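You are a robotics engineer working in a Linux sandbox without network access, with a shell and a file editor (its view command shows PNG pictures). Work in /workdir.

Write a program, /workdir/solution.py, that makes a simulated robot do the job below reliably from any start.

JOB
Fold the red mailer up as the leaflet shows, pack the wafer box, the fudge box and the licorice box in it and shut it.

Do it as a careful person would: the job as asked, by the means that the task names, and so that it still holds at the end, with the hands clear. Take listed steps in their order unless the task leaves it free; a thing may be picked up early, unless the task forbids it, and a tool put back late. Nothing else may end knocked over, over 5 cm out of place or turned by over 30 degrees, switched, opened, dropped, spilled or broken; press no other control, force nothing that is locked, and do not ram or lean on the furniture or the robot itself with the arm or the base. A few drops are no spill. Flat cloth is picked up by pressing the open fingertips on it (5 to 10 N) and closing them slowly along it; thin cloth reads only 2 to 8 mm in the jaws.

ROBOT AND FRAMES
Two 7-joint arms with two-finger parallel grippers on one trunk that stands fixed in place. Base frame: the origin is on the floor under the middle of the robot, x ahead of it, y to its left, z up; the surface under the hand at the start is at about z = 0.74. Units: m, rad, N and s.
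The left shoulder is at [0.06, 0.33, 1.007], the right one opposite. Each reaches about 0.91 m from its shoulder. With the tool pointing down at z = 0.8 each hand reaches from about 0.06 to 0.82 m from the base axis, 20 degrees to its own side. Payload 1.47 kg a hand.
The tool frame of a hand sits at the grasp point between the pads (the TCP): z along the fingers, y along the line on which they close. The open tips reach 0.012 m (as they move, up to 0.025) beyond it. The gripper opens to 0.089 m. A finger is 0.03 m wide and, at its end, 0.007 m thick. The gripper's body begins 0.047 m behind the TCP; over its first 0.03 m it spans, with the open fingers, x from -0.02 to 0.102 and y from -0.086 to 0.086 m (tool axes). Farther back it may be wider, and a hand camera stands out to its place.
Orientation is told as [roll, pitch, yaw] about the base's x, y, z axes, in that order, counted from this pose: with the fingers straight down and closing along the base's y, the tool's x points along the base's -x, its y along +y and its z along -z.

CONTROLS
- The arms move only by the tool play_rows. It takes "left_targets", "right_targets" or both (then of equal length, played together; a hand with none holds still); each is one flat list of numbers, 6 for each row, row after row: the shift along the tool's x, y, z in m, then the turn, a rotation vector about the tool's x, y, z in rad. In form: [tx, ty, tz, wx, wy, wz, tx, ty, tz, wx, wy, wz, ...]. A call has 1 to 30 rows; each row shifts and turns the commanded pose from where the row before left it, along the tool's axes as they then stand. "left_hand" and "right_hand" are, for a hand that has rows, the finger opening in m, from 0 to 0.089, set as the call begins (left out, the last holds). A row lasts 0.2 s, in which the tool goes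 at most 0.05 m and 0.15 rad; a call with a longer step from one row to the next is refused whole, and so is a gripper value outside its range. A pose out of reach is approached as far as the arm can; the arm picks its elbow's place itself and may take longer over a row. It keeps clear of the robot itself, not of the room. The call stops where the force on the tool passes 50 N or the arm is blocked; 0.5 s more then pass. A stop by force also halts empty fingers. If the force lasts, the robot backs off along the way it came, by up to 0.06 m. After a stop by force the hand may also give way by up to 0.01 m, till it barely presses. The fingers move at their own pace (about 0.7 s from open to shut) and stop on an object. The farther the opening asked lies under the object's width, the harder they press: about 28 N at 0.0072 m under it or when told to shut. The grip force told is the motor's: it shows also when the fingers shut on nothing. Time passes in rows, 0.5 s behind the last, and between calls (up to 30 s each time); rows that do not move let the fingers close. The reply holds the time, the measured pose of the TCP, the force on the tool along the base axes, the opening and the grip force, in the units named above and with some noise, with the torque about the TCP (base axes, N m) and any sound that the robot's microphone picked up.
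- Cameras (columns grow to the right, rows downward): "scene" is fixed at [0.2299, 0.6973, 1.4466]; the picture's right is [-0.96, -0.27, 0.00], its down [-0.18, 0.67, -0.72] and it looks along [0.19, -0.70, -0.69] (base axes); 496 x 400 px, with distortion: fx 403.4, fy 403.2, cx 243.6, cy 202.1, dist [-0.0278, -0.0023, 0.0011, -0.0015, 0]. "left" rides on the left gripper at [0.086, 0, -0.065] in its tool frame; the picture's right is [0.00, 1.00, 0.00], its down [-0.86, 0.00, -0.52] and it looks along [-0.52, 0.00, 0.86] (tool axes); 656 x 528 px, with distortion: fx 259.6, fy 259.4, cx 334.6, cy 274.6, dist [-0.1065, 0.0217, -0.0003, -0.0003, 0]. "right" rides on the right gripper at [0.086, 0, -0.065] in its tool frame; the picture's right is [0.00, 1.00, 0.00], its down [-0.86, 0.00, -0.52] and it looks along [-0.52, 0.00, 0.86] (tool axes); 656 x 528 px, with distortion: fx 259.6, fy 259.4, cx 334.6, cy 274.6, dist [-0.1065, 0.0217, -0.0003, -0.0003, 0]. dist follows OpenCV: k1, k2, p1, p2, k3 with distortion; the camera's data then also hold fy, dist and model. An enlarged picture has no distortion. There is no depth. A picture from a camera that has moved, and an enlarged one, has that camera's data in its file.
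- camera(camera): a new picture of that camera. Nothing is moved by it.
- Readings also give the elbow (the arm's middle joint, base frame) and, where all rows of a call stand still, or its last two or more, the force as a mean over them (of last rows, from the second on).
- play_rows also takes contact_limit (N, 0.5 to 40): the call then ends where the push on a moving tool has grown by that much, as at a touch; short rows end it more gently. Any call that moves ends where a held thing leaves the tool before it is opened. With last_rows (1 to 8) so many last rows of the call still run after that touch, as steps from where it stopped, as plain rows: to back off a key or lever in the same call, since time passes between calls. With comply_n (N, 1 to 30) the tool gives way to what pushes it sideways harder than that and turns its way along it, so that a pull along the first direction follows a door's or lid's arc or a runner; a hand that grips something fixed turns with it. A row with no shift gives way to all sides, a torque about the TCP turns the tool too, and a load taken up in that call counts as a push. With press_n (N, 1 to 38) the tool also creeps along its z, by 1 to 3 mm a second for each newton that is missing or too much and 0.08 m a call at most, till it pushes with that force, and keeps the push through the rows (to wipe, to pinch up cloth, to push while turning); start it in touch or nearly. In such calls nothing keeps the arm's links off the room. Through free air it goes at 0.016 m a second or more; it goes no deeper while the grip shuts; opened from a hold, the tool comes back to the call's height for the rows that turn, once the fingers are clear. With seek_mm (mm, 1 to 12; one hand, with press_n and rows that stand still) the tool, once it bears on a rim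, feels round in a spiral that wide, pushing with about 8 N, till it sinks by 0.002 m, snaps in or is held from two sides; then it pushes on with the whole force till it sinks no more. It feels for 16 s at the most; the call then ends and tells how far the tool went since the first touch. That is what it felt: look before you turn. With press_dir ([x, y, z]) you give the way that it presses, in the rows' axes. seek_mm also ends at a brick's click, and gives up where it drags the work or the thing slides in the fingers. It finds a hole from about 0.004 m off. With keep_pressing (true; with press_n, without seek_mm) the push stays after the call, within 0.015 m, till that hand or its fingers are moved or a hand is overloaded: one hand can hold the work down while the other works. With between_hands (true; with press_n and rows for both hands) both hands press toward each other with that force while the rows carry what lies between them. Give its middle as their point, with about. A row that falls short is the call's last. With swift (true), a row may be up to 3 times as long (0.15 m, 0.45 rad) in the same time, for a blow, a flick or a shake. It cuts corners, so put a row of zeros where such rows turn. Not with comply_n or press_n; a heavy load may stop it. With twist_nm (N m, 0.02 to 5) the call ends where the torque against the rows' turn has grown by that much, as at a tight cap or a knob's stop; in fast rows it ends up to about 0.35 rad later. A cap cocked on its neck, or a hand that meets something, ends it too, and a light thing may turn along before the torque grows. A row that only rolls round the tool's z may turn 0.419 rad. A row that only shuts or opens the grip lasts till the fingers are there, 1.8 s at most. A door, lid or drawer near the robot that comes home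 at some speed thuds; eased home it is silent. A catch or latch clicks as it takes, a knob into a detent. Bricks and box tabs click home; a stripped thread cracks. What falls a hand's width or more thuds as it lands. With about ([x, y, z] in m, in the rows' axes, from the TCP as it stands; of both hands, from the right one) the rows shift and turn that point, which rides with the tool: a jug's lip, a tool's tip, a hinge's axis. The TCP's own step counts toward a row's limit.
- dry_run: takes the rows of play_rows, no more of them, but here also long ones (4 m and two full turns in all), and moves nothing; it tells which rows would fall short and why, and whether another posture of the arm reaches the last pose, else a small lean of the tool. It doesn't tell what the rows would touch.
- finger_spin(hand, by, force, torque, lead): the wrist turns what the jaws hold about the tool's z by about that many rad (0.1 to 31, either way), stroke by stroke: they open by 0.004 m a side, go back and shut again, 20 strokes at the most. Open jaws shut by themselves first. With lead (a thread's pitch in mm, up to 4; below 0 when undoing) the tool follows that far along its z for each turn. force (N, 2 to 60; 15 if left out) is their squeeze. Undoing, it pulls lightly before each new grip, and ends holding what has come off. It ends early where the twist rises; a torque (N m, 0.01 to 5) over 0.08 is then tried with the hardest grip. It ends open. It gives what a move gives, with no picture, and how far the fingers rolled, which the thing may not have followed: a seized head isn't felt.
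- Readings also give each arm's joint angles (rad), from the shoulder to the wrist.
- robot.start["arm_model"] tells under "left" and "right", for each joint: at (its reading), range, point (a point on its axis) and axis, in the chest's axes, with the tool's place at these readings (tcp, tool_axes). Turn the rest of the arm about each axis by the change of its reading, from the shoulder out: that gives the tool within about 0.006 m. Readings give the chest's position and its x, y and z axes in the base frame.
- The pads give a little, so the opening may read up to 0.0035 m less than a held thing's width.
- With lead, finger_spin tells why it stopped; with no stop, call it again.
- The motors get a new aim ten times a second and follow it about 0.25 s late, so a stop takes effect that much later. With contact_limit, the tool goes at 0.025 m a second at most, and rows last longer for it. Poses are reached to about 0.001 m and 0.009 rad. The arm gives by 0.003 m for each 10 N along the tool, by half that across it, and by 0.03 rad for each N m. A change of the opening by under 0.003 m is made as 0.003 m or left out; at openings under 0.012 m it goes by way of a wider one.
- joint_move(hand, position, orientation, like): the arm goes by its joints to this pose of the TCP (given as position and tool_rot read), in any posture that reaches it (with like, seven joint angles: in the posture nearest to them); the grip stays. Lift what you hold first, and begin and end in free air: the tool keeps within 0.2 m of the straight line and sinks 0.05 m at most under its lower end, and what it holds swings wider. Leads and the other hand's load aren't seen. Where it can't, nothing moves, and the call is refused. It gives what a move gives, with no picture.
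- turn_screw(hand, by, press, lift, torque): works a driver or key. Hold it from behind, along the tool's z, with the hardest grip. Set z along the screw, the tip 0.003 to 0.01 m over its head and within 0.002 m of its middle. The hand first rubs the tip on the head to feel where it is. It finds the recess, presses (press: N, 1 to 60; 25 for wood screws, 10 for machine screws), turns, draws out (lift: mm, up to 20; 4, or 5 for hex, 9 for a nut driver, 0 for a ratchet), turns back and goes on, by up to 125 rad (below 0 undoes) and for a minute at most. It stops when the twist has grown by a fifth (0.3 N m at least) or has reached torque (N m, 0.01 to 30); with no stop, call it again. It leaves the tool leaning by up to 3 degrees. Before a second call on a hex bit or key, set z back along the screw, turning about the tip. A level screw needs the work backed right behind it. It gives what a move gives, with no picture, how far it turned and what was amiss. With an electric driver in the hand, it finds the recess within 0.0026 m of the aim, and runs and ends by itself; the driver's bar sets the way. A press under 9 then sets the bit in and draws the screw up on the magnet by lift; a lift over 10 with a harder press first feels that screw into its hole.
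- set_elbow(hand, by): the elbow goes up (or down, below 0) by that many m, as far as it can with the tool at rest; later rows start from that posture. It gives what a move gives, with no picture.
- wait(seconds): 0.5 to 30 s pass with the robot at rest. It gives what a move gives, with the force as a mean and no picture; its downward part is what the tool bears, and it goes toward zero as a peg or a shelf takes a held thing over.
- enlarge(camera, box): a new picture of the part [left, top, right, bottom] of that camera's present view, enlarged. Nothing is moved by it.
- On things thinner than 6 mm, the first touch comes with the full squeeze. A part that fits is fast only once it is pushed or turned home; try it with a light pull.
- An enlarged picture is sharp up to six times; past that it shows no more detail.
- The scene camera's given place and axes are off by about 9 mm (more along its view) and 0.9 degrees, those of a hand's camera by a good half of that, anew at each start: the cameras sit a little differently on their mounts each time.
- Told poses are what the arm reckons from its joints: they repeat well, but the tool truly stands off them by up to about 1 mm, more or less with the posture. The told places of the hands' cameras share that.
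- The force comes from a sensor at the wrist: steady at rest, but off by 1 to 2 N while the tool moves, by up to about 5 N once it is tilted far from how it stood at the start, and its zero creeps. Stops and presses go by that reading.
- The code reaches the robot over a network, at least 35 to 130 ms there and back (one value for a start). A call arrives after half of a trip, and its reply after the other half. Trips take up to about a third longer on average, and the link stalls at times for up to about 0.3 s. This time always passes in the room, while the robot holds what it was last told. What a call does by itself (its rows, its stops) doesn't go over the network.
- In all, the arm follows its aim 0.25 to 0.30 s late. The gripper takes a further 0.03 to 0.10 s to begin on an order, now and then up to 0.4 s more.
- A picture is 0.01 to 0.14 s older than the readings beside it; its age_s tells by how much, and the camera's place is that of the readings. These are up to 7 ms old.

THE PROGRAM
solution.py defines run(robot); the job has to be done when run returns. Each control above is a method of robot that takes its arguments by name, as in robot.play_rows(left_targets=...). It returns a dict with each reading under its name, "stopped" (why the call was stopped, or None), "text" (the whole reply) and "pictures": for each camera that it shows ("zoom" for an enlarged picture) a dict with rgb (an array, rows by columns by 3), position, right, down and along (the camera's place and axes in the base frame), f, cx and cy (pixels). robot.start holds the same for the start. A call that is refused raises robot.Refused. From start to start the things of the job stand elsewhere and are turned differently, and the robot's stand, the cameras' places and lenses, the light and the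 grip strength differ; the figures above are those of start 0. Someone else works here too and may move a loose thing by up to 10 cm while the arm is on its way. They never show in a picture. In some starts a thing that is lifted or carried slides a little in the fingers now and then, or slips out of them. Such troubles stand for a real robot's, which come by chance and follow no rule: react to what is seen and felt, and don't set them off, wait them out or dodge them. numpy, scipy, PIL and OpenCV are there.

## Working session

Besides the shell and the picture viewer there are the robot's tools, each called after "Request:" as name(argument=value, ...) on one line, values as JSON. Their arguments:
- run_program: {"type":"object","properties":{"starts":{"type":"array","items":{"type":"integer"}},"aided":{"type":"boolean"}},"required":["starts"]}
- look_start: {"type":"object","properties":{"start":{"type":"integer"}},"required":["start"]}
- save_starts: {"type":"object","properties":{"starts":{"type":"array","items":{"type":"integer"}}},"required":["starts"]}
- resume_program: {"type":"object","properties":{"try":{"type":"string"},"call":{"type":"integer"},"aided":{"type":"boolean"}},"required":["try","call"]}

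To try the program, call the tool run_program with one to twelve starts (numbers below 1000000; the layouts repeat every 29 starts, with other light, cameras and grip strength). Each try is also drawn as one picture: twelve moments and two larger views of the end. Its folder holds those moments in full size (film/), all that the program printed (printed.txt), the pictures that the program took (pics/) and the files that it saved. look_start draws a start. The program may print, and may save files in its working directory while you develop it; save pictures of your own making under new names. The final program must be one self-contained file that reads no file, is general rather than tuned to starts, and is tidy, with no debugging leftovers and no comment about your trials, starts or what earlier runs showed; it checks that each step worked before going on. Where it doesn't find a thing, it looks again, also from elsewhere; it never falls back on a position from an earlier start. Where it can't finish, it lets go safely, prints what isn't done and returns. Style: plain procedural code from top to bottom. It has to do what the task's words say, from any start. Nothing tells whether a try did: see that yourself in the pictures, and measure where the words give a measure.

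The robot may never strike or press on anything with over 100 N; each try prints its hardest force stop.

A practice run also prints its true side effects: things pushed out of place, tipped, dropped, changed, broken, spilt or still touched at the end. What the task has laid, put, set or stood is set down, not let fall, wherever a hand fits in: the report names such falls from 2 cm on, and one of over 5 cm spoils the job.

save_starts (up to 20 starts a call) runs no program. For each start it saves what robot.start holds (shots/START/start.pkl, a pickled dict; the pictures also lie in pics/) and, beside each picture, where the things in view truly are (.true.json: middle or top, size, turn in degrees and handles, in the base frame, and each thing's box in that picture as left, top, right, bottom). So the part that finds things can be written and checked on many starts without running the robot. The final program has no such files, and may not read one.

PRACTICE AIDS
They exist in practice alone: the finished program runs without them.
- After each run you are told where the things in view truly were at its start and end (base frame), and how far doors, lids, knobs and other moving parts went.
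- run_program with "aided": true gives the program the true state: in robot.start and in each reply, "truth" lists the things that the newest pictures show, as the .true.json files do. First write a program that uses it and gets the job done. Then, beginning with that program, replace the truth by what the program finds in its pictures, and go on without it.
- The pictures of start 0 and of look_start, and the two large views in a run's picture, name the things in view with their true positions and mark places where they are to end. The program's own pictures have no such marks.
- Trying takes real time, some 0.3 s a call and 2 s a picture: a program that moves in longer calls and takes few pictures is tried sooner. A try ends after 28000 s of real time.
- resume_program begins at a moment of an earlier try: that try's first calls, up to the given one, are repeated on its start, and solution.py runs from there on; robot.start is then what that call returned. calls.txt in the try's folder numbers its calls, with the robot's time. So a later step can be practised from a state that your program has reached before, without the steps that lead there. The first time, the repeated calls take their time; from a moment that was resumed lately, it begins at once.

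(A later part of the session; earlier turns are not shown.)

Request:
run_program(starts=[40,44,45,48,49,50], aided=true)

```text
start 40: the program ran to its end; ended at 1375 s after 780 calls; force stops 0; side effects: treat wafer was dropped, not set down; wafer box was let fall 6 cm into its place; picture: runs/094_start40/film.png
truly, at the start (base frame, m): red mailer middle [0.503, 0.151, 0.741], turned -86.0 degrees; wafer box middle [0.504, -0.225, 0.758], turned 65.0 degrees; red mailer inside top [0.507, 0.151, 0.743], turned -86.0 degrees; fudge box middle [0.584, -0.254, 0.759], turned 70.0 degrees; licorice box middle [0.664, -0.283, 0.758], turned 75.0 degrees; red mailer front wall middle [0.42, 0.145, 0.741], turned to 0.0 degrees (shut 90.0, open 0.0); red mailer right front ear middle [0.43, 0.033, 0.741], turned to -0.0 degrees (shut 90.0, open 0.0); red mailer left front ear middle [0.413, 0.257, 0.741], turned to -0.0 degrees (shut 90.0, open 0.0); treat board middle [0.584, -0.254, 0.744], turned 70.0 degrees; red mailer right outer wall middle [0.512, 0.026, 0.741], turned to -0.0 degrees (shut 90.0, open 0.0); red mailer left outer wall middle [0.493, 0.276, 0.741], turned to -0.0 degrees (shut 90.0, open 0.0); red mailer right wall top middle [0.515, -0.009, 0.741], turned to -0.0 degrees (shut 90.0, open 0.0); red mailer right inner wall middle [0.517, -0.042, 0.741], turned to -0.0 degrees (shut 90.0, open 0.0); red mailer back wall middle [0.586, 0.157, 0.741], turned to -0.0 degrees (shut 90.0, open 0.0); red mailer left wall top middle [0.491, 0.31, 0.741], turned to -0.0 degrees (shut 90.0, open 0.0); red mailer right back ear middle [0.593, 0.045, 0.741], turned to 0.0 degrees (shut 90.0, open 0.0)
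truly, at the end (base frame, m): red mailer left wall top middle [0.48, 0.263, 0.805], turned to 90.1 degrees (shut 90.0, open 0.0); red mailer left outer wall middle [0.48, 0.266, 0.773], turned to 89.6 degrees (shut 90.0, open 0.0); red mailer left lid wing middle [0.483, 0.253, 0.779], turned to 95.4 degrees (shut 90.0, open 0.0); red mailer left inner wall middle [0.481, 0.259, 0.774], turned to 89.3 degrees (shut 90.0, open 0.0); red mailer right wall top middle [0.498, 0.084, 0.805], turned to 89.4 degrees (shut 90.0, open 0.0); treat board middle [0.584, -0.254, 0.744], turned 70.0 degrees; red mailer right outer wall middle [0.498, 0.08, 0.773], turned to 89.6 degrees (shut 90.0, open 0.0); red mailer right inner wall middle [0.497, 0.087, 0.774], turned to 90.0 degrees (shut 90.0, open 0.0); red mailer lid middle [0.489, 0.173, 0.802], turned to 91.4 degrees (shut 90.0, open 0.0); red mailer front wall middle [0.437, 0.168, 0.773], turned to 89.3 degrees (shut 90.0, open 0.0); red mailer back wall middle [0.54, 0.178, 0.773], turned to 91.1 degrees (shut 90.0, open 0.0)
truly, parts that move: red mailer front wall turns from 90 (shut) to 0 (open) degrees: 0 at the start, 0 to 147.5 on the way, 89.3 at the end; red mailer right front ear turns from 90 (shut) to 0 (open) degrees: -0 at the start, -29.8 to 165.5 on the way, 90.1 at the end; red mailer left front ear turns from 90 (shut) to 0 (open) degrees: -0 at the start, -29.8 to 164.7 on the way, 89.5 at the end; red mailer right outer wall turns from 90 (shut) to 0 (open) degrees: -0 at the start, -0 to 90.6 on the way, 89.6 at the end; red mailer left outer wall turns from 90 (shut) to 0 (open) degrees: -0 at the start, -0 to 90.7 on the way, 89.6 at the end; red mailer right wall top turns from 90 (shut)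 to 0 (open) degrees: -0 at the start, -0.2 to 90.9 on the way, 89.4 at the end; red mailer right inner wall turns from 90 (shut) to 0 (open) degrees: -0 at the start, -0 to 138.8 on the way, 90 at the end; red mailer back wall turns from 90 (shut) to 0 (open) degrees: -0 at the start, -0 to 144.5 on the way, 91.1 at the end
layout 11 err [-0.5  0.   0.1] table [396, 909] boxes [11, 4, 1]
  70 front=9/8  90 front=92/88  131 back=-0/0  140 back=4/4  158 back=35/35  188 back=87/85  306 li=4/5  326 lo=48/48  349 ri=3/5  358 ri=10/11  378 ro=47/46  [404] heard: click
  419 ro=90/90  [444] heard: click
  460 lo=90/90  463 licorice [ 140.2 -463.3] [18. 75. 60. 40. 18.] true [ 141.6 -465.4   18. ] 75.0
DROP licorice -95
Trying again: the box slipped out of the fingers.
  487 licorice [  -5.7 -140.8] [18.  1. 60. 40. 18.] true [  -3.8 -143.     9. ] 179.0
496 dragged: F [ 2.  6. 13.] w0 front=89 rfe=90 lfe=89 ro=90 lo=90 rt=90 ri=90 back=89 lt=90 rbe=90 lbe=89 li=89 
  506 licorice [  -1.  -219.3] [18. -2. 60. 40. 18.] true [   0.4 -221.4    9. ] 179.0
Trying again: the box slipped out of the fingers.
  524 licorice [  -1.  -222.8] [18. -4. 60. 40. 18.] true [   0.  -222.8    9. ] 176.0
  546 licorice [ 1.8 30.9] [12.  5. 60. 40. 18.] true [ 3.  28.3 12. ] 5.0
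  555 fudge [  61.3 -429.8] [38.  69.5 70.  44.  20. ] true [  63.3 -430.9   19. ] 70.0
  577 fudge [  4.5 -26.6] [33.  5. 70. 44. 20.] true [  6.3 -29.3  13. ] 5.0
  586 wafer [ -16.  -393.4] [18. 66. 95. 44. 18.] true [ -14.1 -395.5   18. ] 65.0
DROP wafer -45
Trying again: the box slipped out of the fingers.
  610 wafer [ -9.4 -33.8] [32.  94.5 95.  44.  18. ] true [ -7.6 -36.9  32. ] 95.0
627 dragged: F [-1. -3.  6.] w0  
  639 wafer [ -0.7 -12.6] [32. 96. 95. 44. 18.] true [  1.7 -13.8  32. ] 95.0
  677 rw=99/96  708 tuck=48/51  742 lw=103/96  780 lid=85/91 tuck=89/88780 end: lid=91 lw=95 rw=96 tuck=88

start 44: the program ran to its end; ended at 1216 s after 708 calls; force stops 0; side effects: none; picture: runs/094_start44/film.png
truly, at the start (base frame, m): red mailer middle [0.502, 0.178, 0.741], turned -84.0 degrees; wafer box middle [0.707, -0.216, 0.758], turned -80.0 degrees; red mailer inside top [0.506, 0.179, 0.743], turned -84.0 degrees; fudge box middle [0.626, -0.238, 0.759], turned -75.0 degrees; licorice box middle [0.544, -0.261, 0.758], turned -70.0 degrees; red mailer back wall middle [0.585, 0.187, 0.741], turned to -0.0 degrees (shut 90.0, open 0.0); red mailer left back ear middle [0.572, 0.299, 0.741], turned to 0.0 degrees (shut 90.0, open 0.0); treat board middle [0.626, -0.238, 0.744], turned -75.0 degrees; red mailer lid middle [0.666, 0.196, 0.741], turned to -0.0 degrees (shut 90.0, open 0.0); red mailer left lid wing middle [0.655, 0.3, 0.741], turned to 0.0 degrees (shut 90.0, open 0.0); red mailer left outer wall middle [0.489, 0.303, 0.741], turned to -0.0 degrees (shut 90.0, open 0.0); red mailer left wall top middle [0.486, 0.337, 0.741], turned to -0.0 degrees (shut 90.0, open 0.0); red mailer right back ear middle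 [0.595, 0.075, 0.741], turned to 0.0 degrees (shut 90.0, open 0.0); red mailer tuck flap middle [0.743, 0.204, 0.741], turned to -0.0 degrees (shut 90.0, open 0.0); red mailer right lid wing middle [0.677, 0.091, 0.741], turned to 0.0 degrees (shut 90.0, open 0.0); red mailer front wall middle [0.42, 0.17, 0.741], turned to 0.0 degrees (shut 90.0, open 0.0)
truly, at the end (base frame, m): red mailer left wall top middle [0.474, 0.257, 0.804], turned to 91.5 degrees (shut 90.0, open 0.0); red mailer left outer wall middle [0.474, 0.261, 0.773], turned to 89.6 degrees (shut 90.0, open 0.0); red mailer right wall top middle [0.481, 0.077, 0.804], turned to 93.3 degrees (shut 90.0, open 0.0); red mailer left inner wall middle [0.474, 0.254, 0.774], turned to 87.9 degrees (shut 90.0, open 0.0); red mailer right outer wall middle [0.481, 0.074, 0.773], turned to 89.6 degrees (shut 90.0, open 0.0); red mailer right lid wing middle [0.482, 0.087, 0.779], turned to 92.8 degrees (shut 90.0, open 0.0); red mailer right inner wall middle [0.48, 0.081, 0.773], turned to 86.1 degrees (shut 90.0, open 0.0); treat board middle [0.626, -0.238, 0.744], turned -75.0 degrees; red mailer lid middle [0.478, 0.167, 0.802], turned to 91.4 degrees (shut 90.0, open 0.0); red mailer front wall middle [0.425, 0.165, 0.773], turned to 89.3 degrees (shut 90.0, open 0.0); red mailer back wall middle [0.528, 0.169, 0.773], turned to 91.1 degrees (shut 90.0, open 0.0)
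truly, parts that move: red mailer back wall turns from 90 (shut) to 0 (open) degrees: -0 at the start, -0 to 145.6 on the way, 91.1 at the end; red mailer left back ear turns from 90 (shut) to 0 (open) degrees: 0 at the start, -21.7 to 167.9 on the way, 89.5 at the end; red mailer lid turns from 90 (shut) to 0 (open) degrees: -0 at the start, -0.9 to 91.5 on the way, 91.4 at the end; red mailer left lid wing turns from 90 (shut) to 0 (open) degrees: 0 at the start, -3 to 168.1 on the way, 96.5 at the end; red mailer left outer wall turns from 90 (shut) to 0 (open) degrees: -0 at the start, -0 to 90.8 on the way, 89.6 at the end; red mailer left wall top turns from 90 (shut) to 0 (open) degrees: -0 at the start, -0.2 to 92.8 on the way, 91.5 at the end; red mailer right back ear turns from 90 (shut) to 0 (open) degrees: 0 at the start, -21.7 to 172 on the way, 89.8 at the end; red mailer tuck flap turns from 90 (shut) to 0 (open) degrees: -0 at the start, -0.1 to 110.4 on the way, 88.2 at the end
layout 15 err [ 0.6  1.  -0.1] table [399, 918] boxes [9, 1, 2]
  67 front=10/8  87 front=90/88  128 back=-0/1  137 back=3/4  159 back=34/34  189 back=88/86  307 li=4/4  316 li=6/6  336 lo=47/49  359 ri=2/4  368 ri=6/9  388 ro=46/47  [419] heard: click
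  434 ro=92/90  [460] heard: click
  476 lo=91/90  479 licorice [  47.6 -430. ] [ 18. 111.  60.  40.  18.] true [  48.1 -429.5   18. ] 110.0
  501 licorice [ 4.5 29.5] [12.  2. 60. 40. 18.] true [ 5.4 28.5 12. ] 2.0
  510 fudge [ 131.2 -412. ] [ 38. 105.  70.  44.  20.] true [ 130.8 -410.    19. ] 105.0
  532 fudge [  4.1 -29.5] [13.  2. 70. 44. 20.] true [  3.6 -29.5  13. ] 3.0
  541 wafer [ 212.5 -389.9] [ 18. 100.  95.  44.  18.] true [ 212.4 -391.4   18. ] 100.0
  567 wafer [-0.2  0.9] [32.  92.5 95.  44.  18. ] true [ 0.8 -0.1 32. ] 93.0
  606 rw=98/93  637 tuck=48/50  670 lw=103/97  708 lid=85/91 tuck=89/88708 end: back=91 lbe=90 lid=91 lw=96 lo=90 lt=92 rbe=90 tuck=88 rw=93 front=89 li=88 ro=90 rfe=90 rt=93 lfe=89 ri=86

start 45: the program ran to its end; ended at 1305 s after 717 calls; force stops 0; side effects: none; picture: runs/094_start45/film.png
truly, at the start (base frame, m): red mailer middle [0.475, 0.156, 0.741], turned -79.0 degrees; wafer box middle [0.412, -0.133, 0.758], turned 69.0 degrees; red mailer inside top [0.479, 0.157, 0.743], turned -79.0 degrees; fudge box middle [0.493, -0.157, 0.759], turned 74.0 degrees; licorice box middle [0.575, -0.181, 0.758], turned 79.0 degrees; treat board middle [0.493, -0.157, 0.744], turned 74.0 degrees; red mailer left outer wall middle [0.451, 0.278, 0.741], turned to -0.0 degrees (shut 90.0, open 0.0); red mailer right inner wall middle [0.513, -0.034, 0.741], turned to -0.0 degrees (shut 90.0, open 0.0); red mailer left front ear middle [0.373, 0.25, 0.741], turned to -0.0 degrees (shut 90.0, open 0.0); red mailer front wall middle [0.394, 0.139, 0.741], turned to 0.0 degrees (shut 90.0, open 0.0); red mailer left wall top middle [0.444, 0.312, 0.741], turned to -0.0 degrees (shut 90.0, open 0.0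); red mailer left back ear middle [0.533, 0.282, 0.741], turned to 0.0 degrees (shut 90.0, open 0.0); red mailer back wall middle [0.557, 0.172, 0.741], turned to -0.0 degrees (shut 90.0, open 0.0); red mailer left inner wall middle [0.437, 0.346, 0.741], turned to -0.0 degrees (shut 90.0, open 0.0); red mailer right wall top middle [0.507, -0.001, 0.741], turned to -0.0 degrees (shut 90.0, open 0.0); red mailer left lid wing middle [0.616, 0.291, 0.741], turned to 0.0 degrees (shut 90.0, open 0.0)
truly, at the end (base frame, m): red mailer left wall top middle [0.504, 0.294, 0.804], turned to 92.6 degrees (shut 90.0, open 0.0); treat board middle [0.493, -0.157, 0.744], turned 74.0 degrees; red mailer left outer wall middle [0.504, 0.297, 0.773], turned to 89.6 degrees (shut 90.0, open 0.0); red mailer left lid wing middle [0.505, 0.284, 0.779], turned to 94.2 degrees (shut 90.0, open 0.0); red mailer left inner wall middle [0.504, 0.29, 0.774], turned to 86.8 degrees (shut 90.0, open 0.0); red mailer lid middle [0.503, 0.204, 0.802], turned to 91.4 degrees (shut 90.0, open 0.0); red mailer right wall top middle [0.502, 0.113, 0.805], turned to 89.7 degrees (shut 90.0, open 0.0); red mailer front wall middle [0.451, 0.204, 0.773], turned to 89.3 degrees (shut 90.0, open 0.0); red mailer tuck flap middle [0.454, 0.204, 0.772], turned to 88.2 degrees (shut 90.0, open 0.0); red mailer right outer wall middle [0.502, 0.11, 0.773], turned to 89.6 degrees (shut 90.0, open 0.0); red mailer back wall middle [0.554, 0.203, 0.773], turned to 91.1 degrees (shut 90.0, open 0.0); red mailer right inner wall middle [0.502, 0.117, 0.774], turned to 89.7 degrees (shut 90.0, open 0.0)
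truly, parts that move: red mailer left outer wall turns from 90 (shut) to 0 (open) degrees: -0 at the start, -0 to 91.2 on the way, 89.6 at the end; red mailer right inner wall turns from 90 (shut) to 0 (open) degrees: -0 at the start, -0.4 to 131.6 on the way, 89.7 at the end; red mailer left front ear turns from 90 (shut) to 0 (open) degrees: -0 at the start, -30.3 to 165 on the way, 89.4 at the end; red mailer front wall turns from 90 (shut) to 0 (open) degrees: 0 at the start, 0 to 147.6 on the way, 89.3 at the end; red mailer left wall top turns from 90 (shut) to 0 (open) degrees: -0 at the start, -0.2 to 94.5 on the way, 92.6 at the end; red mailer left back ear turns from 90 (shut) to 0 (open) degrees: 0 at the start, -20.7 to 168.3 on the way, 89.4 at the end; red mailer back wall turns from 90 (shut) to 0 (open) degrees: -0 at the start, -0 to 145.2 on the way, 91.1 at the end; red mailer left inner wall turns from 90 (shut) to 0 (open) degrees: -0 at the start, -0 to 136.4 on the way, 86.8 at the end
layout 16 err [-0.1 -0.8  0.1] table [297, 804] boxes [2, 0, 0]
  70 front=10/9  90 front=91/88  113 back=0/0  122 back=0/1  131 back=3/3  149 back=36/35  179 back=87/86  314 li=4/5  323 li=10/10  343 lo=49/49  366 ri=3/4  375 ri=7/6  399 ro=48/91  [426] heard: click
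  441 ro=89/90  [467] heard: click
  484 lo=91/90  487 licorice [  74.2 -382. ] [18.  76.5 60.  40.  18. ] true [  74.7 -382.    18. ] 79.0
  509 licorice [ 4.8 30.2] [12.  0. 60. 40. 18.] true [ 5.8 28.2 12. ] 0.0
  518 fudge [  -8.7 -358.9] [38. 73. 70. 44. 20.] true [  -7.7 -358.4   19. ] 74.0
  [527] refused it found no way there; nothing moved
  544 fudge [  7.  -28.3] [13.  0. 70. 44. 20.] true [  6.  -29.3  13. ] 0.0
  553 wafer [ -90.  -333.8] [18. 68. 95. 44. 18.] true [ -89.  -334.8   18. ] 69.0
  575 wafer [0.6 1.2] [32.  90.5 95.  44.  18. ] true [ 0.6 -0.8 32. ] 90.0
  614 rw=101/99  645 tuck=50/49  678 lw=104/94  716 lid=91/91 tuck=84/88716 end: lo=90 ri=90 lfe=89 front=89 lt=93 lbe=89 back=91 li=87 rt=90 lw=94 rfe=89 ro=90 rbe=89 lid=91 tuck=88 rw=99

start 48: the program ran to its end; ended at 1305 s after 760 calls; force stops 0; side effects: none; picture: runs/094_start48/film.png
truly, at the start (base frame, m): red mailer middle [0.353, 0.152, 0.741], turned -110.0 degrees; wafer box middle [0.569, -0.174, 0.758], turned -101.0 degrees; red mailer inside top [0.357, 0.151, 0.743], turned -110.0 degrees; fudge box middle [0.485, -0.164, 0.759], turned -96.0 degrees; licorice box middle [0.4, -0.155, 0.758], turned -91.0 degrees; treat board middle [0.485, -0.164, 0.744], turned -96.0 degrees; red mailer back wall middle [0.432, 0.124, 0.741], turned to -0.0 degrees (shut 90.0, open 0.0); red mailer lid middle [0.508, 0.096, 0.741], turned to -0.0 degrees (shut 90.0, open 0.0); red mailer left back ear middle [0.469, 0.23, 0.741], turned to 0.0 degrees (shut 90.0, open 0.0); red mailer left lid wing middle [0.544, 0.194, 0.741], turned to 0.0 degrees (shut 90.0, open 0.0); red mailer right back ear middle [0.391, 0.019, 0.741], turned to 0.0 degrees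 (shut 90.0, open 0.0); red mailer right lid wing middle [0.472, -0.003, 0.741], turned to 0.0 degrees (shut 90.0, open 0.0); red mailer left outer wall middle [0.397, 0.27, 0.741], turned to -0.0 degrees (shut 90.0, open 0.0); red mailer tuck flap middle [0.581, 0.069, 0.741], turned to -0.0 degrees (shut 90.0, open 0.0); red mailer right outer wall middle [0.31, 0.035, 0.741], turned to -0.0 degrees (shut 90.0, open 0.0); red mailer left wall top middle [0.409, 0.302, 0.741], turned to -0.0 degrees (shut 90.0, open 0.0)
truly, at the end (base frame, m): red mailer left wall top middle [0.495, 0.276, 0.804], turned to 92.0 degrees (shut 90.0, open 0.0); treat board middle [0.485, -0.164, 0.744], turned -96.0 degrees; red mailer left outer wall middle [0.495, 0.28, 0.773], turned to 89.6 degrees (shut 90.0, open 0.0); red mailer left lid wing middle [0.497, 0.266, 0.779], turned to 95.4 degrees (shut 90.0, open 0.0); red mailer left inner wall middle [0.496, 0.273, 0.774], turned to 87.3 degrees (shut 90.0, open 0.0); red mailer right wall top middle [0.497, 0.096, 0.804], turned to 93.3 degrees (shut 90.0, open 0.0); red mailer lid middle [0.496, 0.186, 0.802], turned to 91.4 degrees (shut 90.0, open 0.0); red mailer right outer wall middle [0.497, 0.093, 0.773], turned to 89.6 degrees (shut 90.0, open 0.0); red mailer right inner wall middle [0.497, 0.1, 0.773], turned to 86.0 degrees (shut 90.0, open 0.0); red mailer right lid wing middle [0.498, 0.107, 0.779], turned to 97.8 degrees (shut 90.0, open 0.0); red mailer front wall middle [0.444, 0.186, 0.773], turned to 89.2 degrees (shut 90.0, open 0.0); red mailer back wall middle [0.547, 0.186, 0.773], turned to 91.1 degrees (shut 90.0, open 0.0)
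truly, parts that move: red mailer back wall turns from 90 (shut) to 0 (open) degrees: -0 at the start, -0 to 145 on the way, 91.1 at the end; red mailer lid turns from 90 (shut) to 0 (open) degrees: -0 at the start, -0.8 to 91.5 on the way, 91.4 at the end; red mailer left back ear turns from 90 (shut) to 0 (open) degrees: 0 at the start, -8.2 to 172 on the way, 89.4 at the end; red mailer left lid wing turns from 90 (shut) to 0 (open) degrees: 0 at the start, -2.2 to 166.2 on the way, 95.4 at the end; red mailer right back ear turns from 90 (shut) to 0 (open) degrees: 0 at the start, -20.3 to 166.5 on the way, 89.4 at the end; red mailer right lid wing turns from 90 (shut) to 0 (open) degrees: 0 at the start, -1.9 to 170.3 on the way, 97.8 at the end; red mailer left outer wall turns from 90 (shut) to 0 (open) degrees: -0 at the start, -0 to 90.5 on the way, 89.6 at the end; red mailer tuck flap turns from 90 (shut) to 0 (open) degrees: -0 at the start, -0.4 to 110.6 on the way, 88.2 at the end
layout 19 err [0.7 0.4 0.3] table [198, 753] boxes [2, 2, 2]
  85 front=8/8  105 front=90/88  128 back=2/2  150 back=35/34  180 back=87/86  320 li=4/5  329 li=7/7  349 lo=48/48  372 ri=6/4  392 ro=49/91  [423] heard: click
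  441 ro=90/90  [467] heard: click
  484 lo=89/90  487 licorice [-114.1 -337.3] [18.  87.5 60.  40.  18. ] true [-115.1 -337.2   18. ] 89.0
  509 licorice [ 3.8 31.6] [12.  1. 60. 40. 18.] true [ 3.8 31.6 12. ] 3.0
  518 fudge [ -29.7 -351.1] [38.  83.5 70.  44.  20. ] true [ -30.2 -350.1   19. ] 84.0
  [527] refused it found no way there; nothing moved
  [532] heard: thud
Trying again: the box slipped out of the fingers.
  544 fudge [  -1.  -229.5] [19.  5. 70. 44. 20.] true [  -1.  -229.5   10. ] 4.0
Trying again: the box slipped out of the fingers.
  565 fudge [ -88.7 -225. ] [19.   4.5 70.  44.  20. ] true [ -89.7 -224.5   10. ] 5.0
  587 fudge [  3.7 -28.1] [13.   0.5 70.  44.  20. ] true [  3.2 -28.6  13. ] 3.0
  596 wafer [  53.8 -363.4] [18. 79. 95. 44. 18.] true [  53.2 -363.9   18. ] 79.0
  618 wafer [ 1.3 -1.4] [32.  92.5 95.  44.  18. ] true [ 0.3 -1.8 32. ] 92.0
  657 rw=101/98  688 tuck=44/50  721 lw=96/96  759 lid=89/91 tuck=87/88759 end: back=91 lid=91 lbe=89 lw=95 rbe=89 rw=98 lo=90 tuck=88 ro=90 lt=92 front=89 rfe=90 rt=93 ri=86 lfe=89 li=87

start 49: the program ran to its end; ended at 1228 s after 720 calls; force stops 0; side effects: none; picture: runs/094_start49/film.png
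truly, at the start (base frame, m): red mailer middle [0.392, 0.153, 0.741], turned -77.0 degrees; wafer box middle [0.333, -0.378, 0.758], turned 145.0 degrees; red mailer inside top [0.395, 0.154, 0.743], turned -77.0 degrees; fudge box middle [0.376, -0.304, 0.759], turned 150.0 degrees; licorice box middle [0.418, -0.231, 0.758], turned 155.0 degrees; treat board middle [0.376, -0.304, 0.744], turned 150.0 degrees; red mailer right inner wall middle [0.434, -0.036, 0.741], turned to -0.0 degrees (shut 90.0, open 0.0); red mailer right wall top middle [0.427, -0.003, 0.741], turned to -0.0 degrees (shut 90.0, open 0.0); red mailer right front ear middle [0.337, 0.025, 0.741], turned to -0.0 degrees (shut 90.0, open 0.0); red mailer front wall middle [0.311, 0.135, 0.741], turned to 0.0 degrees (shut 90.0, open 0.0); red mailer right outer wall middle [0.419, 0.031, 0.741], turned to -0.0 degrees (shut 90.0, open 0.0); red mailer back wall middle [0.473, 0.172, 0.741], turned to -0.0 degrees (shut 90.0, open 0.0); red mailer right back ear middle [0.496, 0.062, 0.741], turned to 0.0 degrees (shut 90.0, open 0.0); red mailer left front ear middle [0.287, 0.245, 0.741], turned to -0.0 degrees (shut 90.0, open 0.0); red mailer left outer wall middle [0.364, 0.275, 0.741], turned to -0.0 degrees (shut 90.0, open 0.0); red mailer left back ear middle [0.446, 0.281, 0.741], turned to 0.0 degrees (shut 90.0, open 0.0)
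truly, at the end (base frame, m): red mailer left wall top middle [0.495, 0.26, 0.804], turned to 93.2 degrees (shut 90.0, open 0.0); red mailer right wall top middle [0.48, 0.08, 0.805], turned to 88.7 degrees (shut 90.0, open 0.0); red mailer left outer wall middle [0.495, 0.263, 0.773], turned to 89.6 degrees (shut 90.0, open 0.0); red mailer left lid wing middle [0.496, 0.25, 0.779], turned to 95.5 degrees (shut 90.0, open 0.0); red mailer left inner wall middle [0.495, 0.256, 0.773], turned to 86.1 degrees (shut 90.0, open 0.0); treat board middle [0.376, -0.304, 0.744], turned 150.0 degrees; red mailer right outer wall middle [0.48, 0.077, 0.773], turned to 89.6 degrees (shut 90.0, open 0.0); red mailer right inner wall middle [0.481, 0.084, 0.774], turned to 90.6 degrees (shut 90.0, open 0.0); red mailer right lid wing middle [0.483, 0.09, 0.779], turned to 94.2 degrees (shut 90.0, open 0.0); red mailer lid middle [0.488, 0.17, 0.802], turned to 91.4 degrees (shut 90.0, open 0.0); red mailer front wall middle [0.436, 0.174, 0.773], turned to 89.3 degrees (shut 90.0, open 0.0); red mailer back wall middle [0.538, 0.166, 0.773], turned to 91.1 degrees (shut 90.0, open 0.0)
truly, parts that move: red mailer right inner wall turns from 90 (shut) to 0 (open) degrees: -0 at the start, -0 to 139.2 on the way, 90.6 at the end; red mailer right wall top turns from 90 (shut) to 0 (open) degrees: -0 at the start, -0.3 to 90 on the way, 88.7 at the end; red mailer right front ear turns from 90 (shut) to 0 (open) degrees: -0 at the start, -31.7 to 165.8 on the way, 89.4 at the end; red mailer front wall turns from 90 (shut) to 0 (open) degrees: 0 at the start, 0 to 147.9 on the way, 89.3 at the end; red mailer right outer wall turns from 90 (shut) to 0 (open) degrees: -0 at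 the start, -0 to 90.7 on the way, 89.6 at the end; red mailer back wall turns from 90 (shut) to 0 (open) degrees: -0 at the start, -0 to 144.6 on the way, 91.1 at the end; red mailer right back ear turns from 90 (shut) to 0 (open) degrees: 0 at the start, -19.2 to 170.3 on the way, 89.4 at the end; red mailer left front ear turns from 90 (shut) to 0 (open) degrees: -0 at the start, -31.7 to 168 on the way, 89.4 at the end
layout 20 err [-0.9 -0.6  0.3] table [201, 699] boxes [1, 5, 7]
  70 front=9/8  90 front=90/88  117 back=0/1  126 back=4/4  148 back=35/34  178 back=87/85  314 li=4/5  323 li=7/8  343 lo=48/48  366 ri=5/4  386 ro=47/48  [417] heard: click
  436 ro=88/90  [461] heard: click
  478 lo=90/90  485 licorice [ -39.8 -403.6] [ 18. 154.  60.  40.  18.] true [ -39.8 -403.6   18. ] 155.0
  [498] refused it found no way there; nothing moved
  515 licorice [ 3.5 29.8] [12. -3. 60. 40. 18.] true [ 4.4 30.4 12. ] 176.0
  524 fudge [ -75.  -480.5] [ 38.  150.5  70.   44.   20. ] true [ -75.6 -479.5   19. ] 150.0
  546 fudge [  3.3 -29. ] [13. -6. 70. 44. 20.] true [  3.8 -29.   13. ] 176.0
  555 wafer [-114.4 -557. ] [ 18. 146.  95.  44.  18.] true [-113.5 -556.4   18. ] 145.0
  577 wafer [-0.5 -0.5] [32. 88. 95. 44. 18.] true [ 0.5 -0.9 32. ] 87.0
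  616 rw=96/94  647 tuck=48/51  681 lw=95/96  719 lid=84/91 tuck=89/88719 end: ri=91 rt=89 rfe=89 front=89 ro=90 back=91 rbe=89 lfe=89 lo=90 lbe=89 lid=91 lw=96 lt=93 li=86 tuck=88 rw=94

start 50: the program ran to its end; ended at 1343 s after 759 calls; force stops 0; side effects: none; picture: runs/094_start50/film.png
truly, at the start (base frame, m): red mailer middle [0.356, 0.216, 0.741], turned -83.0 degrees; wafer box middle [0.407, -0.263, 0.758], turned 130.0 degrees; red mailer inside top [0.36, 0.216, 0.743], turned -83.0 degrees; fudge box middle [0.467, -0.203, 0.759], turned 135.0 degrees; licorice box middle [0.527, -0.142, 0.758], turned 140.0 degrees; treat board middle [0.467, -0.203, 0.744], turned 135.0 degrees; red mailer right inner wall middle [0.378, 0.023, 0.741], turned to -0.0 degrees (shut 90.0, open 0.0); red mailer back wall middle [0.439, 0.225, 0.741], turned to -0.0 degrees (shut 90.0, open 0.0); red mailer right back ear middle [0.45, 0.113, 0.741], turned to 0.0 degrees (shut 90.0, open 0.0); red mailer lid middle [0.519, 0.235, 0.741], turned to -0.0 degrees (shut 90.0, open 0.0); red mailer right wall top middle [0.374, 0.057, 0.741], turned to -0.0 degrees (shut 90.0, open 0.0); red mailer right outer wall middle [0.37, 0.092, 0.741], turned to -0.0 degrees (shut 90.0, open 0.0); red mailer right lid wing middle [0.531, 0.13, 0.741], turned to 0.0 degrees (shut 90.0, open 0.0); red mailer left back ear middle [0.424, 0.337, 0.741], turned to 0.0 degrees (shut 90.0, open 0.0); red mailer front wall middle [0.274, 0.207, 0.741], turned to 0.0 degrees (shut 90.0, open 0.0); red mailer left outer wall middle [0.342, 0.34, 0.741], turned to -0.0 degrees (shut 90.0, open 0.0)
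truly, at the end (base frame, m): red mailer left wall top middle [0.479, 0.286, 0.804], turned to 93.0 degrees (shut 90.0, open 0.0); treat board middle [0.467, -0.203, 0.745], turned 135.0 degrees; red mailer left outer wall middle [0.479, 0.289, 0.773], turned to 89.6 degrees (shut 90.0, open 0.0); red mailer left lid wing middle [0.479, 0.275, 0.779], turned to 95.7 degrees (shut 90.0, open 0.0); red mailer left inner wall middle [0.478, 0.282, 0.773], turned to 86.3 degrees (shut 90.0, open 0.0); red mailer right wall top middle [0.459, 0.106, 0.805], turned to 88.0 degrees (shut 90.0, open 0.0); red mailer lid middle [0.469, 0.196, 0.802], turned to 91.4 degrees (shut 90.0, open 0.0); red mailer front wall middle [0.417, 0.202, 0.773], turned to 89.3 degrees (shut 90.0, open 0.0); red mailer right outer wall middle [0.459, 0.103, 0.773], turned to 89.6 degrees (shut 90.0, open 0.0); red mailer right inner wall middle [0.459, 0.11, 0.774], turned to 91.3 degrees (shut 90.0, open 0.0); red mailer right lid wing middle [0.461, 0.116, 0.779], turned to 93.8 degrees (shut 90.0, open 0.0); red mailer back wall middle [0.519, 0.191, 0.773], turned to 91.1 degrees (shut 90.0, open 0.0)
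truly, parts that move: red mailer right inner wall turns from 90 (shut) to 0 (open) degrees: -0 at the start, -0 to 140.3 on the way, 91.3 at the end; red mailer back wall turns from 90 (shut) to 0 (open) degrees: -0 at the start, -0 to 146.1 on the way, 91.1 at the end; red mailer right back ear turns from 90 (shut) to 0 (open) degrees: 0 at the start, -23.2 to 167.4 on the way, 89.4 at the end; red mailer lid turns from 90 (shut) to 0 (open) degrees: -0 at the start, -0.8 to 91.5 on the way, 91.4 at the end; red mailer right wall top turns from 90 (shut) to 0 (open) degrees: -0 at the start, -0.2 to 89.2 on the way, 88 at the end; red mailer right outer wall turns from 90 (shut) to 0 (open) degrees: -0 at the start, -0 to 90.7 on the way, 89.6 at the end; red mailer right lid wing turns from 90 (shut) to 0 (open) degrees: 0 at the start, -3.8 to 166.2 on the way, 93.8 at the end; red mailer left back ear turns from 90 (shut) to 0 (open) degrees: 0 at the start, -23.2 to 163.6 on the way, 89.4 at the end
layout 21 err [-0.5 -0.3 -0. ] table [249, 720] boxes [0, 0, 1]
  70 front=9/9  90 front=91/88  117 back=0/0  126 back=3/4  148 back=35/34  178 back=88/87  [220] the right forearm leant on something, up to 17 N
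  [220] stopped in row 8 (right hand): the arm was blocked (forearm on something outside); the commanded pose is now the measured one
Trying again: the holding hand gave way.
  [221] the right forearm leant on something, up to 71 N
  [221] stopped in row 2 (right hand): the arm was blocked (forearm on something outside); the commanded pose is now the measured one
Trying again: the right hand did not get where it was sent (stopped in row 2 (right hand): the arm was blocked (forearm on something outside); the commanded pose is now the measured one).
  [222] the right forearm leant on something, up to 67 N
  [222] stopped in row 2 (right hand): the arm was blocked (forearm on something outside); the commanded pose is now the measured one
Trying again: the right hand did not get where it was sent (stopped in row 2 (right hand): the arm was blocked (forearm on something outside); the commanded pose is now the measured one).
  [224] the right forearm leant on something, up to 5 N
  335 li=5/6  355 lo=48/48  378 ri=2/4  387 ri=6/7  407 ro=47/91  [433] heard: click
  447 ro=91/90  [472] heard: click
  489 lo=89/90  492 licorice [  95.8 -325.1] [ 18.  139.5  60.   40.   18. ] true [  96.3 -325.1   18. ] 140.0
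  514 licorice [ 5.8 30.7] [12. -7. 60. 40. 18.] true [ 5.8 30.2 12. ] 174.0
  523 fudge [  42.3 -392.1] [ 38.  135.5  70.   44.   20. ] true [  43.4 -392.5   19. ] 135.0
  549 fudge [  4.3 -27.5] [13. -7. 70. 44. 20.] true [  4.4 -28.5  13. ] 173.0
  558 wafer [ -11.3 -459. ] [ 18.  130.5  95.   44.   18. ] true [  -9.3 -458.8   18. ] 130.0
Trying again: the fingers were stopped beside the wafer box.
  574 wafer [ -10.4 -459.5] [ 18.  130.5  95.   44.   18. ] true [  -9.4 -458.8   18. ] 130.0
Trying again: the fingers were stopped beside the wafer box.
  590 wafer [ -10.3 -460. ] [ 18.  130.5  95.   44.   18. ] true [  -9.4 -458.9   18. ] 130.0
  612 wafer [-0.1 10.5] [32.  84.5 95.  44.  18. ] true [ 1.   9.6 31. ] 84.0
  656 rw=96/94  688 tuck=47/50  721 lw=98/96  759 lid=87/91 tuck=87/88759 end: ri=91 back=91 rbe=89 lid=91 rt=88 ro=90 rw=94 lbe=89 front=89 lo=90 rfe=89 lfe=89 lt=93 lw=96 li=86 tuck=88
```

```bash
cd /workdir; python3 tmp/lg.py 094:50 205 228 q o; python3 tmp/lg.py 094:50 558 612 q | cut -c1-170
```

```text
205 play_ l n8 p26 tip[-0.9 47.6  3.8] F[-3.  3. 28.] w0 other[ 439.7 -139.8  300.3] F[-1. -1. -0.] q[1.9, -0.84, -1.84, 2.43, -1.16, 0.71, -2.21] M[465. 190.  -8.] back=81 rbe=-10 lbe=-10 front=87 rfe=-16 lfe=-16 
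206 play_ r n1  tip[  19.8 -324.6  285.1] F[-1. -1. -0.] w88 other[468.7 240.9  27.6] F[-3.  3. 28.] q[-0.71, -0.44, 0.86, 2.08, 0.6, 1.36, 1.55]  
207 joint r n0  tip[ 120.  -172.2  294.9] F[-2. -2. -1.] w88 other[468.7 240.8  27.6] F[-3.  2. 28.] q[1.35, 0.2, -1.12, 1.96, 1.31, 1.1, -2.01]  
208 camer  approach:fold_ear
209 camer  approach:fold_ear
210 play_ r n10  tip[ 119.6 -172.6   50.8] F[-2. -2. -0.] w46 other[468.8 240.8  27.7] F[-3.  2. 28.] q[1.03, 0.72, -0.81, 2.04, 1.85, 1.23, -2.54]  
211 play_ r n2  tip[ 119.5 -129.2   25.2] F[-1. -2. -1.] w46 other[468.8 240.8  27.7] F[-4.  2. 29.] q[1.05, 0.82, -0.75, 1.94, 1.94, 1.19, -2.51]  
212 play_ r n14  tip[ 45.6 -88.2  25.1] F[-2. -3.  0.] w46 other[468.8 240.7  27.6] F[-4.  2. 28.] q[1.16, 0.73, -0.68, 2.09, 2.12, 1.17, -2.65] back=91 rbe=100 
213 play_ r n2  tip[ 39.4 -78.7  24.5] F[-1. -4. -1.] w34 other[468.8 240.7  27.6] F[-4.  3. 29.] q[1.17, 0.73, -0.67, 2.09, 2.13, 1.14, -2.65] rbe=118 
214 play_ r n2  tip[ 42.6 -72.5  25.4] F[-2. -2.  0.] w25 other[468.9 240.7  27.6] F[-3.  2. 28.] q[1.17, 0.74, -0.66, 2.06, 2.13, 1.14, -2.63] rbe=136 
215 play_ r n2  tip[ 45.8 -70.7  25.9] F[-1. -2. -2.] w17 other[468.9 240.7  27.6] F[-3.  3. 28.] q[1.17, 0.75, -0.66, 2.05, 2.14, 1.13, -2.63] rbe=151 
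216 play_ r n2  tip[ 46.5 -71.8  24.8] F[-1. -2.  1.] w17 other[468.9 240.7  27.7] F[-4.  2. 28.] q[1.16, 0.75, -0.66, 2.06, 2.14, 1.14, -2.63]  
217 play_ r n2  tip[ 49.2 -71.4  24.7] F[-3. -2.  2.] w9 other[468.9 240.7  27.7] F[-3.  2. 28.] q[1.16, 0.76, -0.66, 2.05, 2.14, 1.14, -2.63] back=93 rbe=167 rw=-4 
218 wait  
219 play_ r n17  tip[  38.9 -208.8   84.8] F[-2. -2. -1.] w32 other[468.9 240.6  27.7] F[-3.  2. 28.] q[1.2, 0.37, -0.9, 2.36, 1.74, 1.08, -2.61] back=86 rw=-1 
220 play_ r n8  tip[  40.  -207.9  246. ] F[-1. -2. -0.] w32 other[468.7 240.7  28.2] F[-1.  0.  2.] q[1.31, -0.22, -0.92, 2.35, 1.14, 0.73, -2.07] rbe=96 
221 play_ r n2  tip[  35.8 -205.4  252.1] F[-2. -2. -1.] w32 other[468.7 239.1  29.4] F[0. 0. 0.] q[1.18, -0.2, -0.78, 2.33, 1.11, 0.76, -2.03]  
222 play_ r n2  tip[  28.1 -186.5  283.9] F[-1. -2. -1.] w32 other[468.7 238.8  29.4] F[0. 0. 0.] q[1.16, -0.22, -0.7, 2.28, 1.0, 0.76, -1.87]  
223 play_ r n1  tip[  27.8 -186.8  294.2] F[-2. -1. -1.] w32 other[468.8 238.7  29.4] F[0. 0. 0.] q[1.16, -0.24, -0.69, 2.27, 0.97, 0.77, -1.84]  
224 joint r n0  tip[  19.6 -324.2  275.8] F[-1. -1. -0.] w32 other[468.8 238.7  29.4] F[-0.  0.  0.] q[-0.71, -0.43, 0.87, 2.11, 0.61, 1.34, 1.54]  
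225 play_ r n4  tip[  19.6 -324.2  275.8] F[-1. -1. -0.] w88 other[468.8 238.7  29.4] F[0. 0. 0.] q[-0.71, -0.43, 0.87, 2.11, 0.61, 1.34, 1.54]  
226 play_ l n10  tip[ -0.8  45.4 285.4] F[-0.  0.  0.] w0 other[ 440.5 -140.1  299.2] F[-0. -1. -0.] q[1.58, -0.82, -1.03, 2.1, -0.62, 1.38, -2.4]  
227 joint l n0  tip[-57.6 238.5 276.6] F[0. 0. 0.] w0 other[ 440.6 -140.1  299.2] F[-1. -1. -0.] q[-0.42, -0.2, -0.01, 2.05, 0.24, 1.42, 1.09]  
228 play_ l n4  tip[-57.8 238.2 276.7] F[0. 0. 0.] w88 other[ 440.5 -140.2  299.2] F[-1. -1. -0.] q[-0.41, -0.2, -0.01, 2.05, 0.24, 1.41, 1.09]  
558 camer M[468.  192.   -6.7] ri=91 back=89 rbe=89 rt=88 ro=90 lbe=89 front=89 lo=90 rfe=89 lfe=89 lt=93 li=86 
559 joint r n0  tip[  -9.5 -459.8  146.1] F[-1. -1. -1.] w88 q[-1.29, -0.49, 1.2, 2.34, 0.67, 1.35, 0.4]  
560 play_ r n1  tip[ -10.  -458.6  146.3] F[-0. -1. -1.] w88 q[-1.29, -0.49, 1.2, 2.34, 0.67, 1.35, 0.4]  
561 camer  
562 play_ r n4  tip[ -12.2 -455.8   52. ] F[-0. -0. -1.] w66 q[-1.62, -0.37, 1.66, 2.44, 0.72, 1.04, 0.36]  
563 camer  
564 play_ r n1  tip[ -12.8 -455.4   36.6] F[-0. -1. -1.] w66 q[-1.7, -0.39, 1.75, 2.45, 0.77, 1.0, 0.34]  
565 play_ r n8 c5 tip[ -12.  -455.2    9.4] F[-0. -1. -0.] w66 q[-1.83, -0.46, 1.91, 2.45, 0.87, 0.97, 0.26]  
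566 play_ r n10  tip[ -12.5 -454.6  286.5] F[-0. -0. -1.] w66 q[-1.18, -0.54, 0.94, 2.04, 0.57, 1.73, 0.5]  
567 joint r n0  tip[  10.5 -326.8  276.6] F[-0. -1. -1.] w66 q[-0.71, -0.44, 0.88, 2.11, 0.61, 1.34, 1.54]  
568 play_ r n4  tip[  10.4 -326.8  276.8] F[-0. -1. -1.] w88 q[-0.72, -0.44, 0.88, 2.11, 0.61, 1.34, 1.54]  
569 camer  carry_out:job
570 camer  carry_out:job
571 camer  carry_out:job
572 play_ r n1  tip[  10.  -327.   287.3] F[-0. -1. -1.] w88 q[-0.71, -0.44, 0.86, 2.08, 0.6, 1.37, 1.54]  
573 joint r n0  tip[  17.6 -456.2  271. ] F[ 0.  1. -1.] w88 q[-1.91, -0.83, 1.48, 1.59, 0.59, 2.11, 2.67]  
574 camer  
575 joint r n0  tip[  -9.1 -459.8  146. ] F[-0. -1. -1.] w88 q[-1.29, -0.49, 1.2, 2.34, 0.67, 1.34, 0.4]  
576 play_ r n1  tip[  -8.3 -459.1  146.2] F[-1. -0. -1.] w88 q[-1.3, -0.48, 1.22, 2.33, 0.66, 1.34, 0.41]  
577 camer  
578 play_ r n3  tip[ -10.2 -457.3   61.4] F[-1. -0. -1.] w66 q[-1.58, -0.37, 1.61, 2.43, 0.7, 1.06, 0.4]  
579 camer  
580 play_ r n1  tip[ -12.9 -455.5   37.4] F[-0. -1. -1.] w66 q[-1.7, -0.39, 1.76, 2.45, 0.75, 1.0, 0.35]  
581 play_ r n8 c5 tip[ -12.8 -455.6    9.3] F[-1. -1.  1.] w66 q[-1.83, -0.45, 1.91, 2.45, 0.86, 0.96, 0.27]  
582 play_ r n10  tip[ -12.4 -455.7  287.4] F[-0. -0. -1.] w66 q[-1.18, -0.53, 0.94, 2.03, 0.56, 1.73, 0.5]  
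583 joint r n0  tip[  10.  -327.2  276.5] F[-1. -1. -1.] w66 q[-0.71, -0.44, 0.87, 2.11, 0.61, 1.34, 1.54]  
584 play_ r n4  tip[  10.2 -327.1  276.8] F[-1. -1. -1.] w88 q[-0.71, -0.44, 0.87, 2.11, 0.61, 1.34, 1.54]  
585 camer  carry_out:job
586 camer  carry_out:job
587 camer  carry_out:job
588 play_ r n1  tip[  10.1 -327.4  287.2] F[-1. -1. -1.] w88 q[-0.71, -0.44, 0.86, 2.08, 0.6, 1.37, 1.54]  
589 joint r n0  tip[  18.7 -456.7  271.7] F[ 0.  1. -1.] w88 q[-1.92, -0.83, 1.49, 1.58, 0.59, 2.12, 2.66]  
590 camer  
591 joint r n0  tip[  -9.  -459.8  146.3] F[-0. -1. -1.] w88 q[-1.29, -0.48, 1.21, 2.33, 0.66, 1.34, 0.41]  
592 play_ r n1  tip[  -8.7 -460.   146.4] F[-0. -0. -1.] w88 q[-1.29, -0.48, 1.2, 2.34, 0.66, 1.34, 0.4]  
593 camer  
594 play_ r n4  tip[ -12.  -454.8   52.3] F[-0. -0. -1.] w66 q[-1.61, -0.36, 1.65, 2.45, 0.73, 1.03, 0.39]  
595 camer  
596 play_ r n1  tip[  -2.2 -464.4   46.2] F[-0. -1. -1.] w66 q[-1.74, -0.38, 1.75, 2.42, 0.74, 1.03, 0.34]  
597 play_ r n8 c5 tip[  -1.4 -465.3   15.4] F[-0. -0. -1.] w66 q[-1.89, -0.46, 1.92, 2.42, 0.84, 0.99, 0.26]  
598 play_ r n6  tip[  -1.4 -465.2   15.6] F[-0. -0. -1.] w43 q[-1.88, -0.46, 1.91, 2.42, 0.84, 0.99, 0.26]  
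599 play_ r n4  tip[  -1.9 -465.5  126.3] F[-0. -1. -2.] w43 q[-1.34, -0.4, 1.27, 2.35, 0.63, 1.24, 0.43]  
600 joint r n0  tip[  -8.7 -230.5  123.8] F[-1. -1. -1.] w43 q[0.69, -0.1, -0.02, 2.6, 0.06, 0.2, 2.25]  
601 camer  put_in:put_in
602 camer  put_in:put_in
603 camer  put_in:put_in
604 play_ r n10  tip[-10.1   0.   87.4] F[-0. -1. -1.] w43 q[0.98, 0.5, -0.05, 1.88, -0.24, 0.35, 2.77]  
605 play_ r n12 c4 tip[-0.7 -0.2 42.9] F[-1. -1. -1.] w43 q[0.97, 0.6, -0.06, 1.87, -0.24, 0.25, 2.77]  
606 play_ r n16 c2 tip[-0.4  0.  37.8] F[ 0. -1. -1.] w43 q[0.97, 0.61, -0.07, 1.87, -0.24, 0.24, 2.77]  
607 play_ r n3  tip[ 0.5  0.1 39. ] F[-0. -1. -0.] w50 q[0.97, 0.61, -0.07, 1.87, -0.24, 0.25, 2.77]  
608 play_ r n5  tip[-9.1 -0.1 89. ] F[-1. -1. -1.] w50 q[1.0, 0.49, -0.08, 1.89, -0.23, 0.34, 2.78]  
609 play_ r n8  tip[  -7.4 -230.4  123.9] F[-0. -1. -0.] w50 q[0.77, -0.1, -0.1, 2.6, -0.0, 0.2, 2.3]  
610 play_ r n6  tip[  -6.2 -230.1  288.8] F[-0. -1. -1.] w50 q[0.72, -0.37, -0.05, 2.33, -0.02, 0.74, 2.31]  
611 joint r n0  tip[-25.3  -2.9 271.5] F[-1. -0.  0.] w50 q[1.06, 0.36, 0.05, 1.51, -0.56, 1.08, 1.33]  
612 camer  
```

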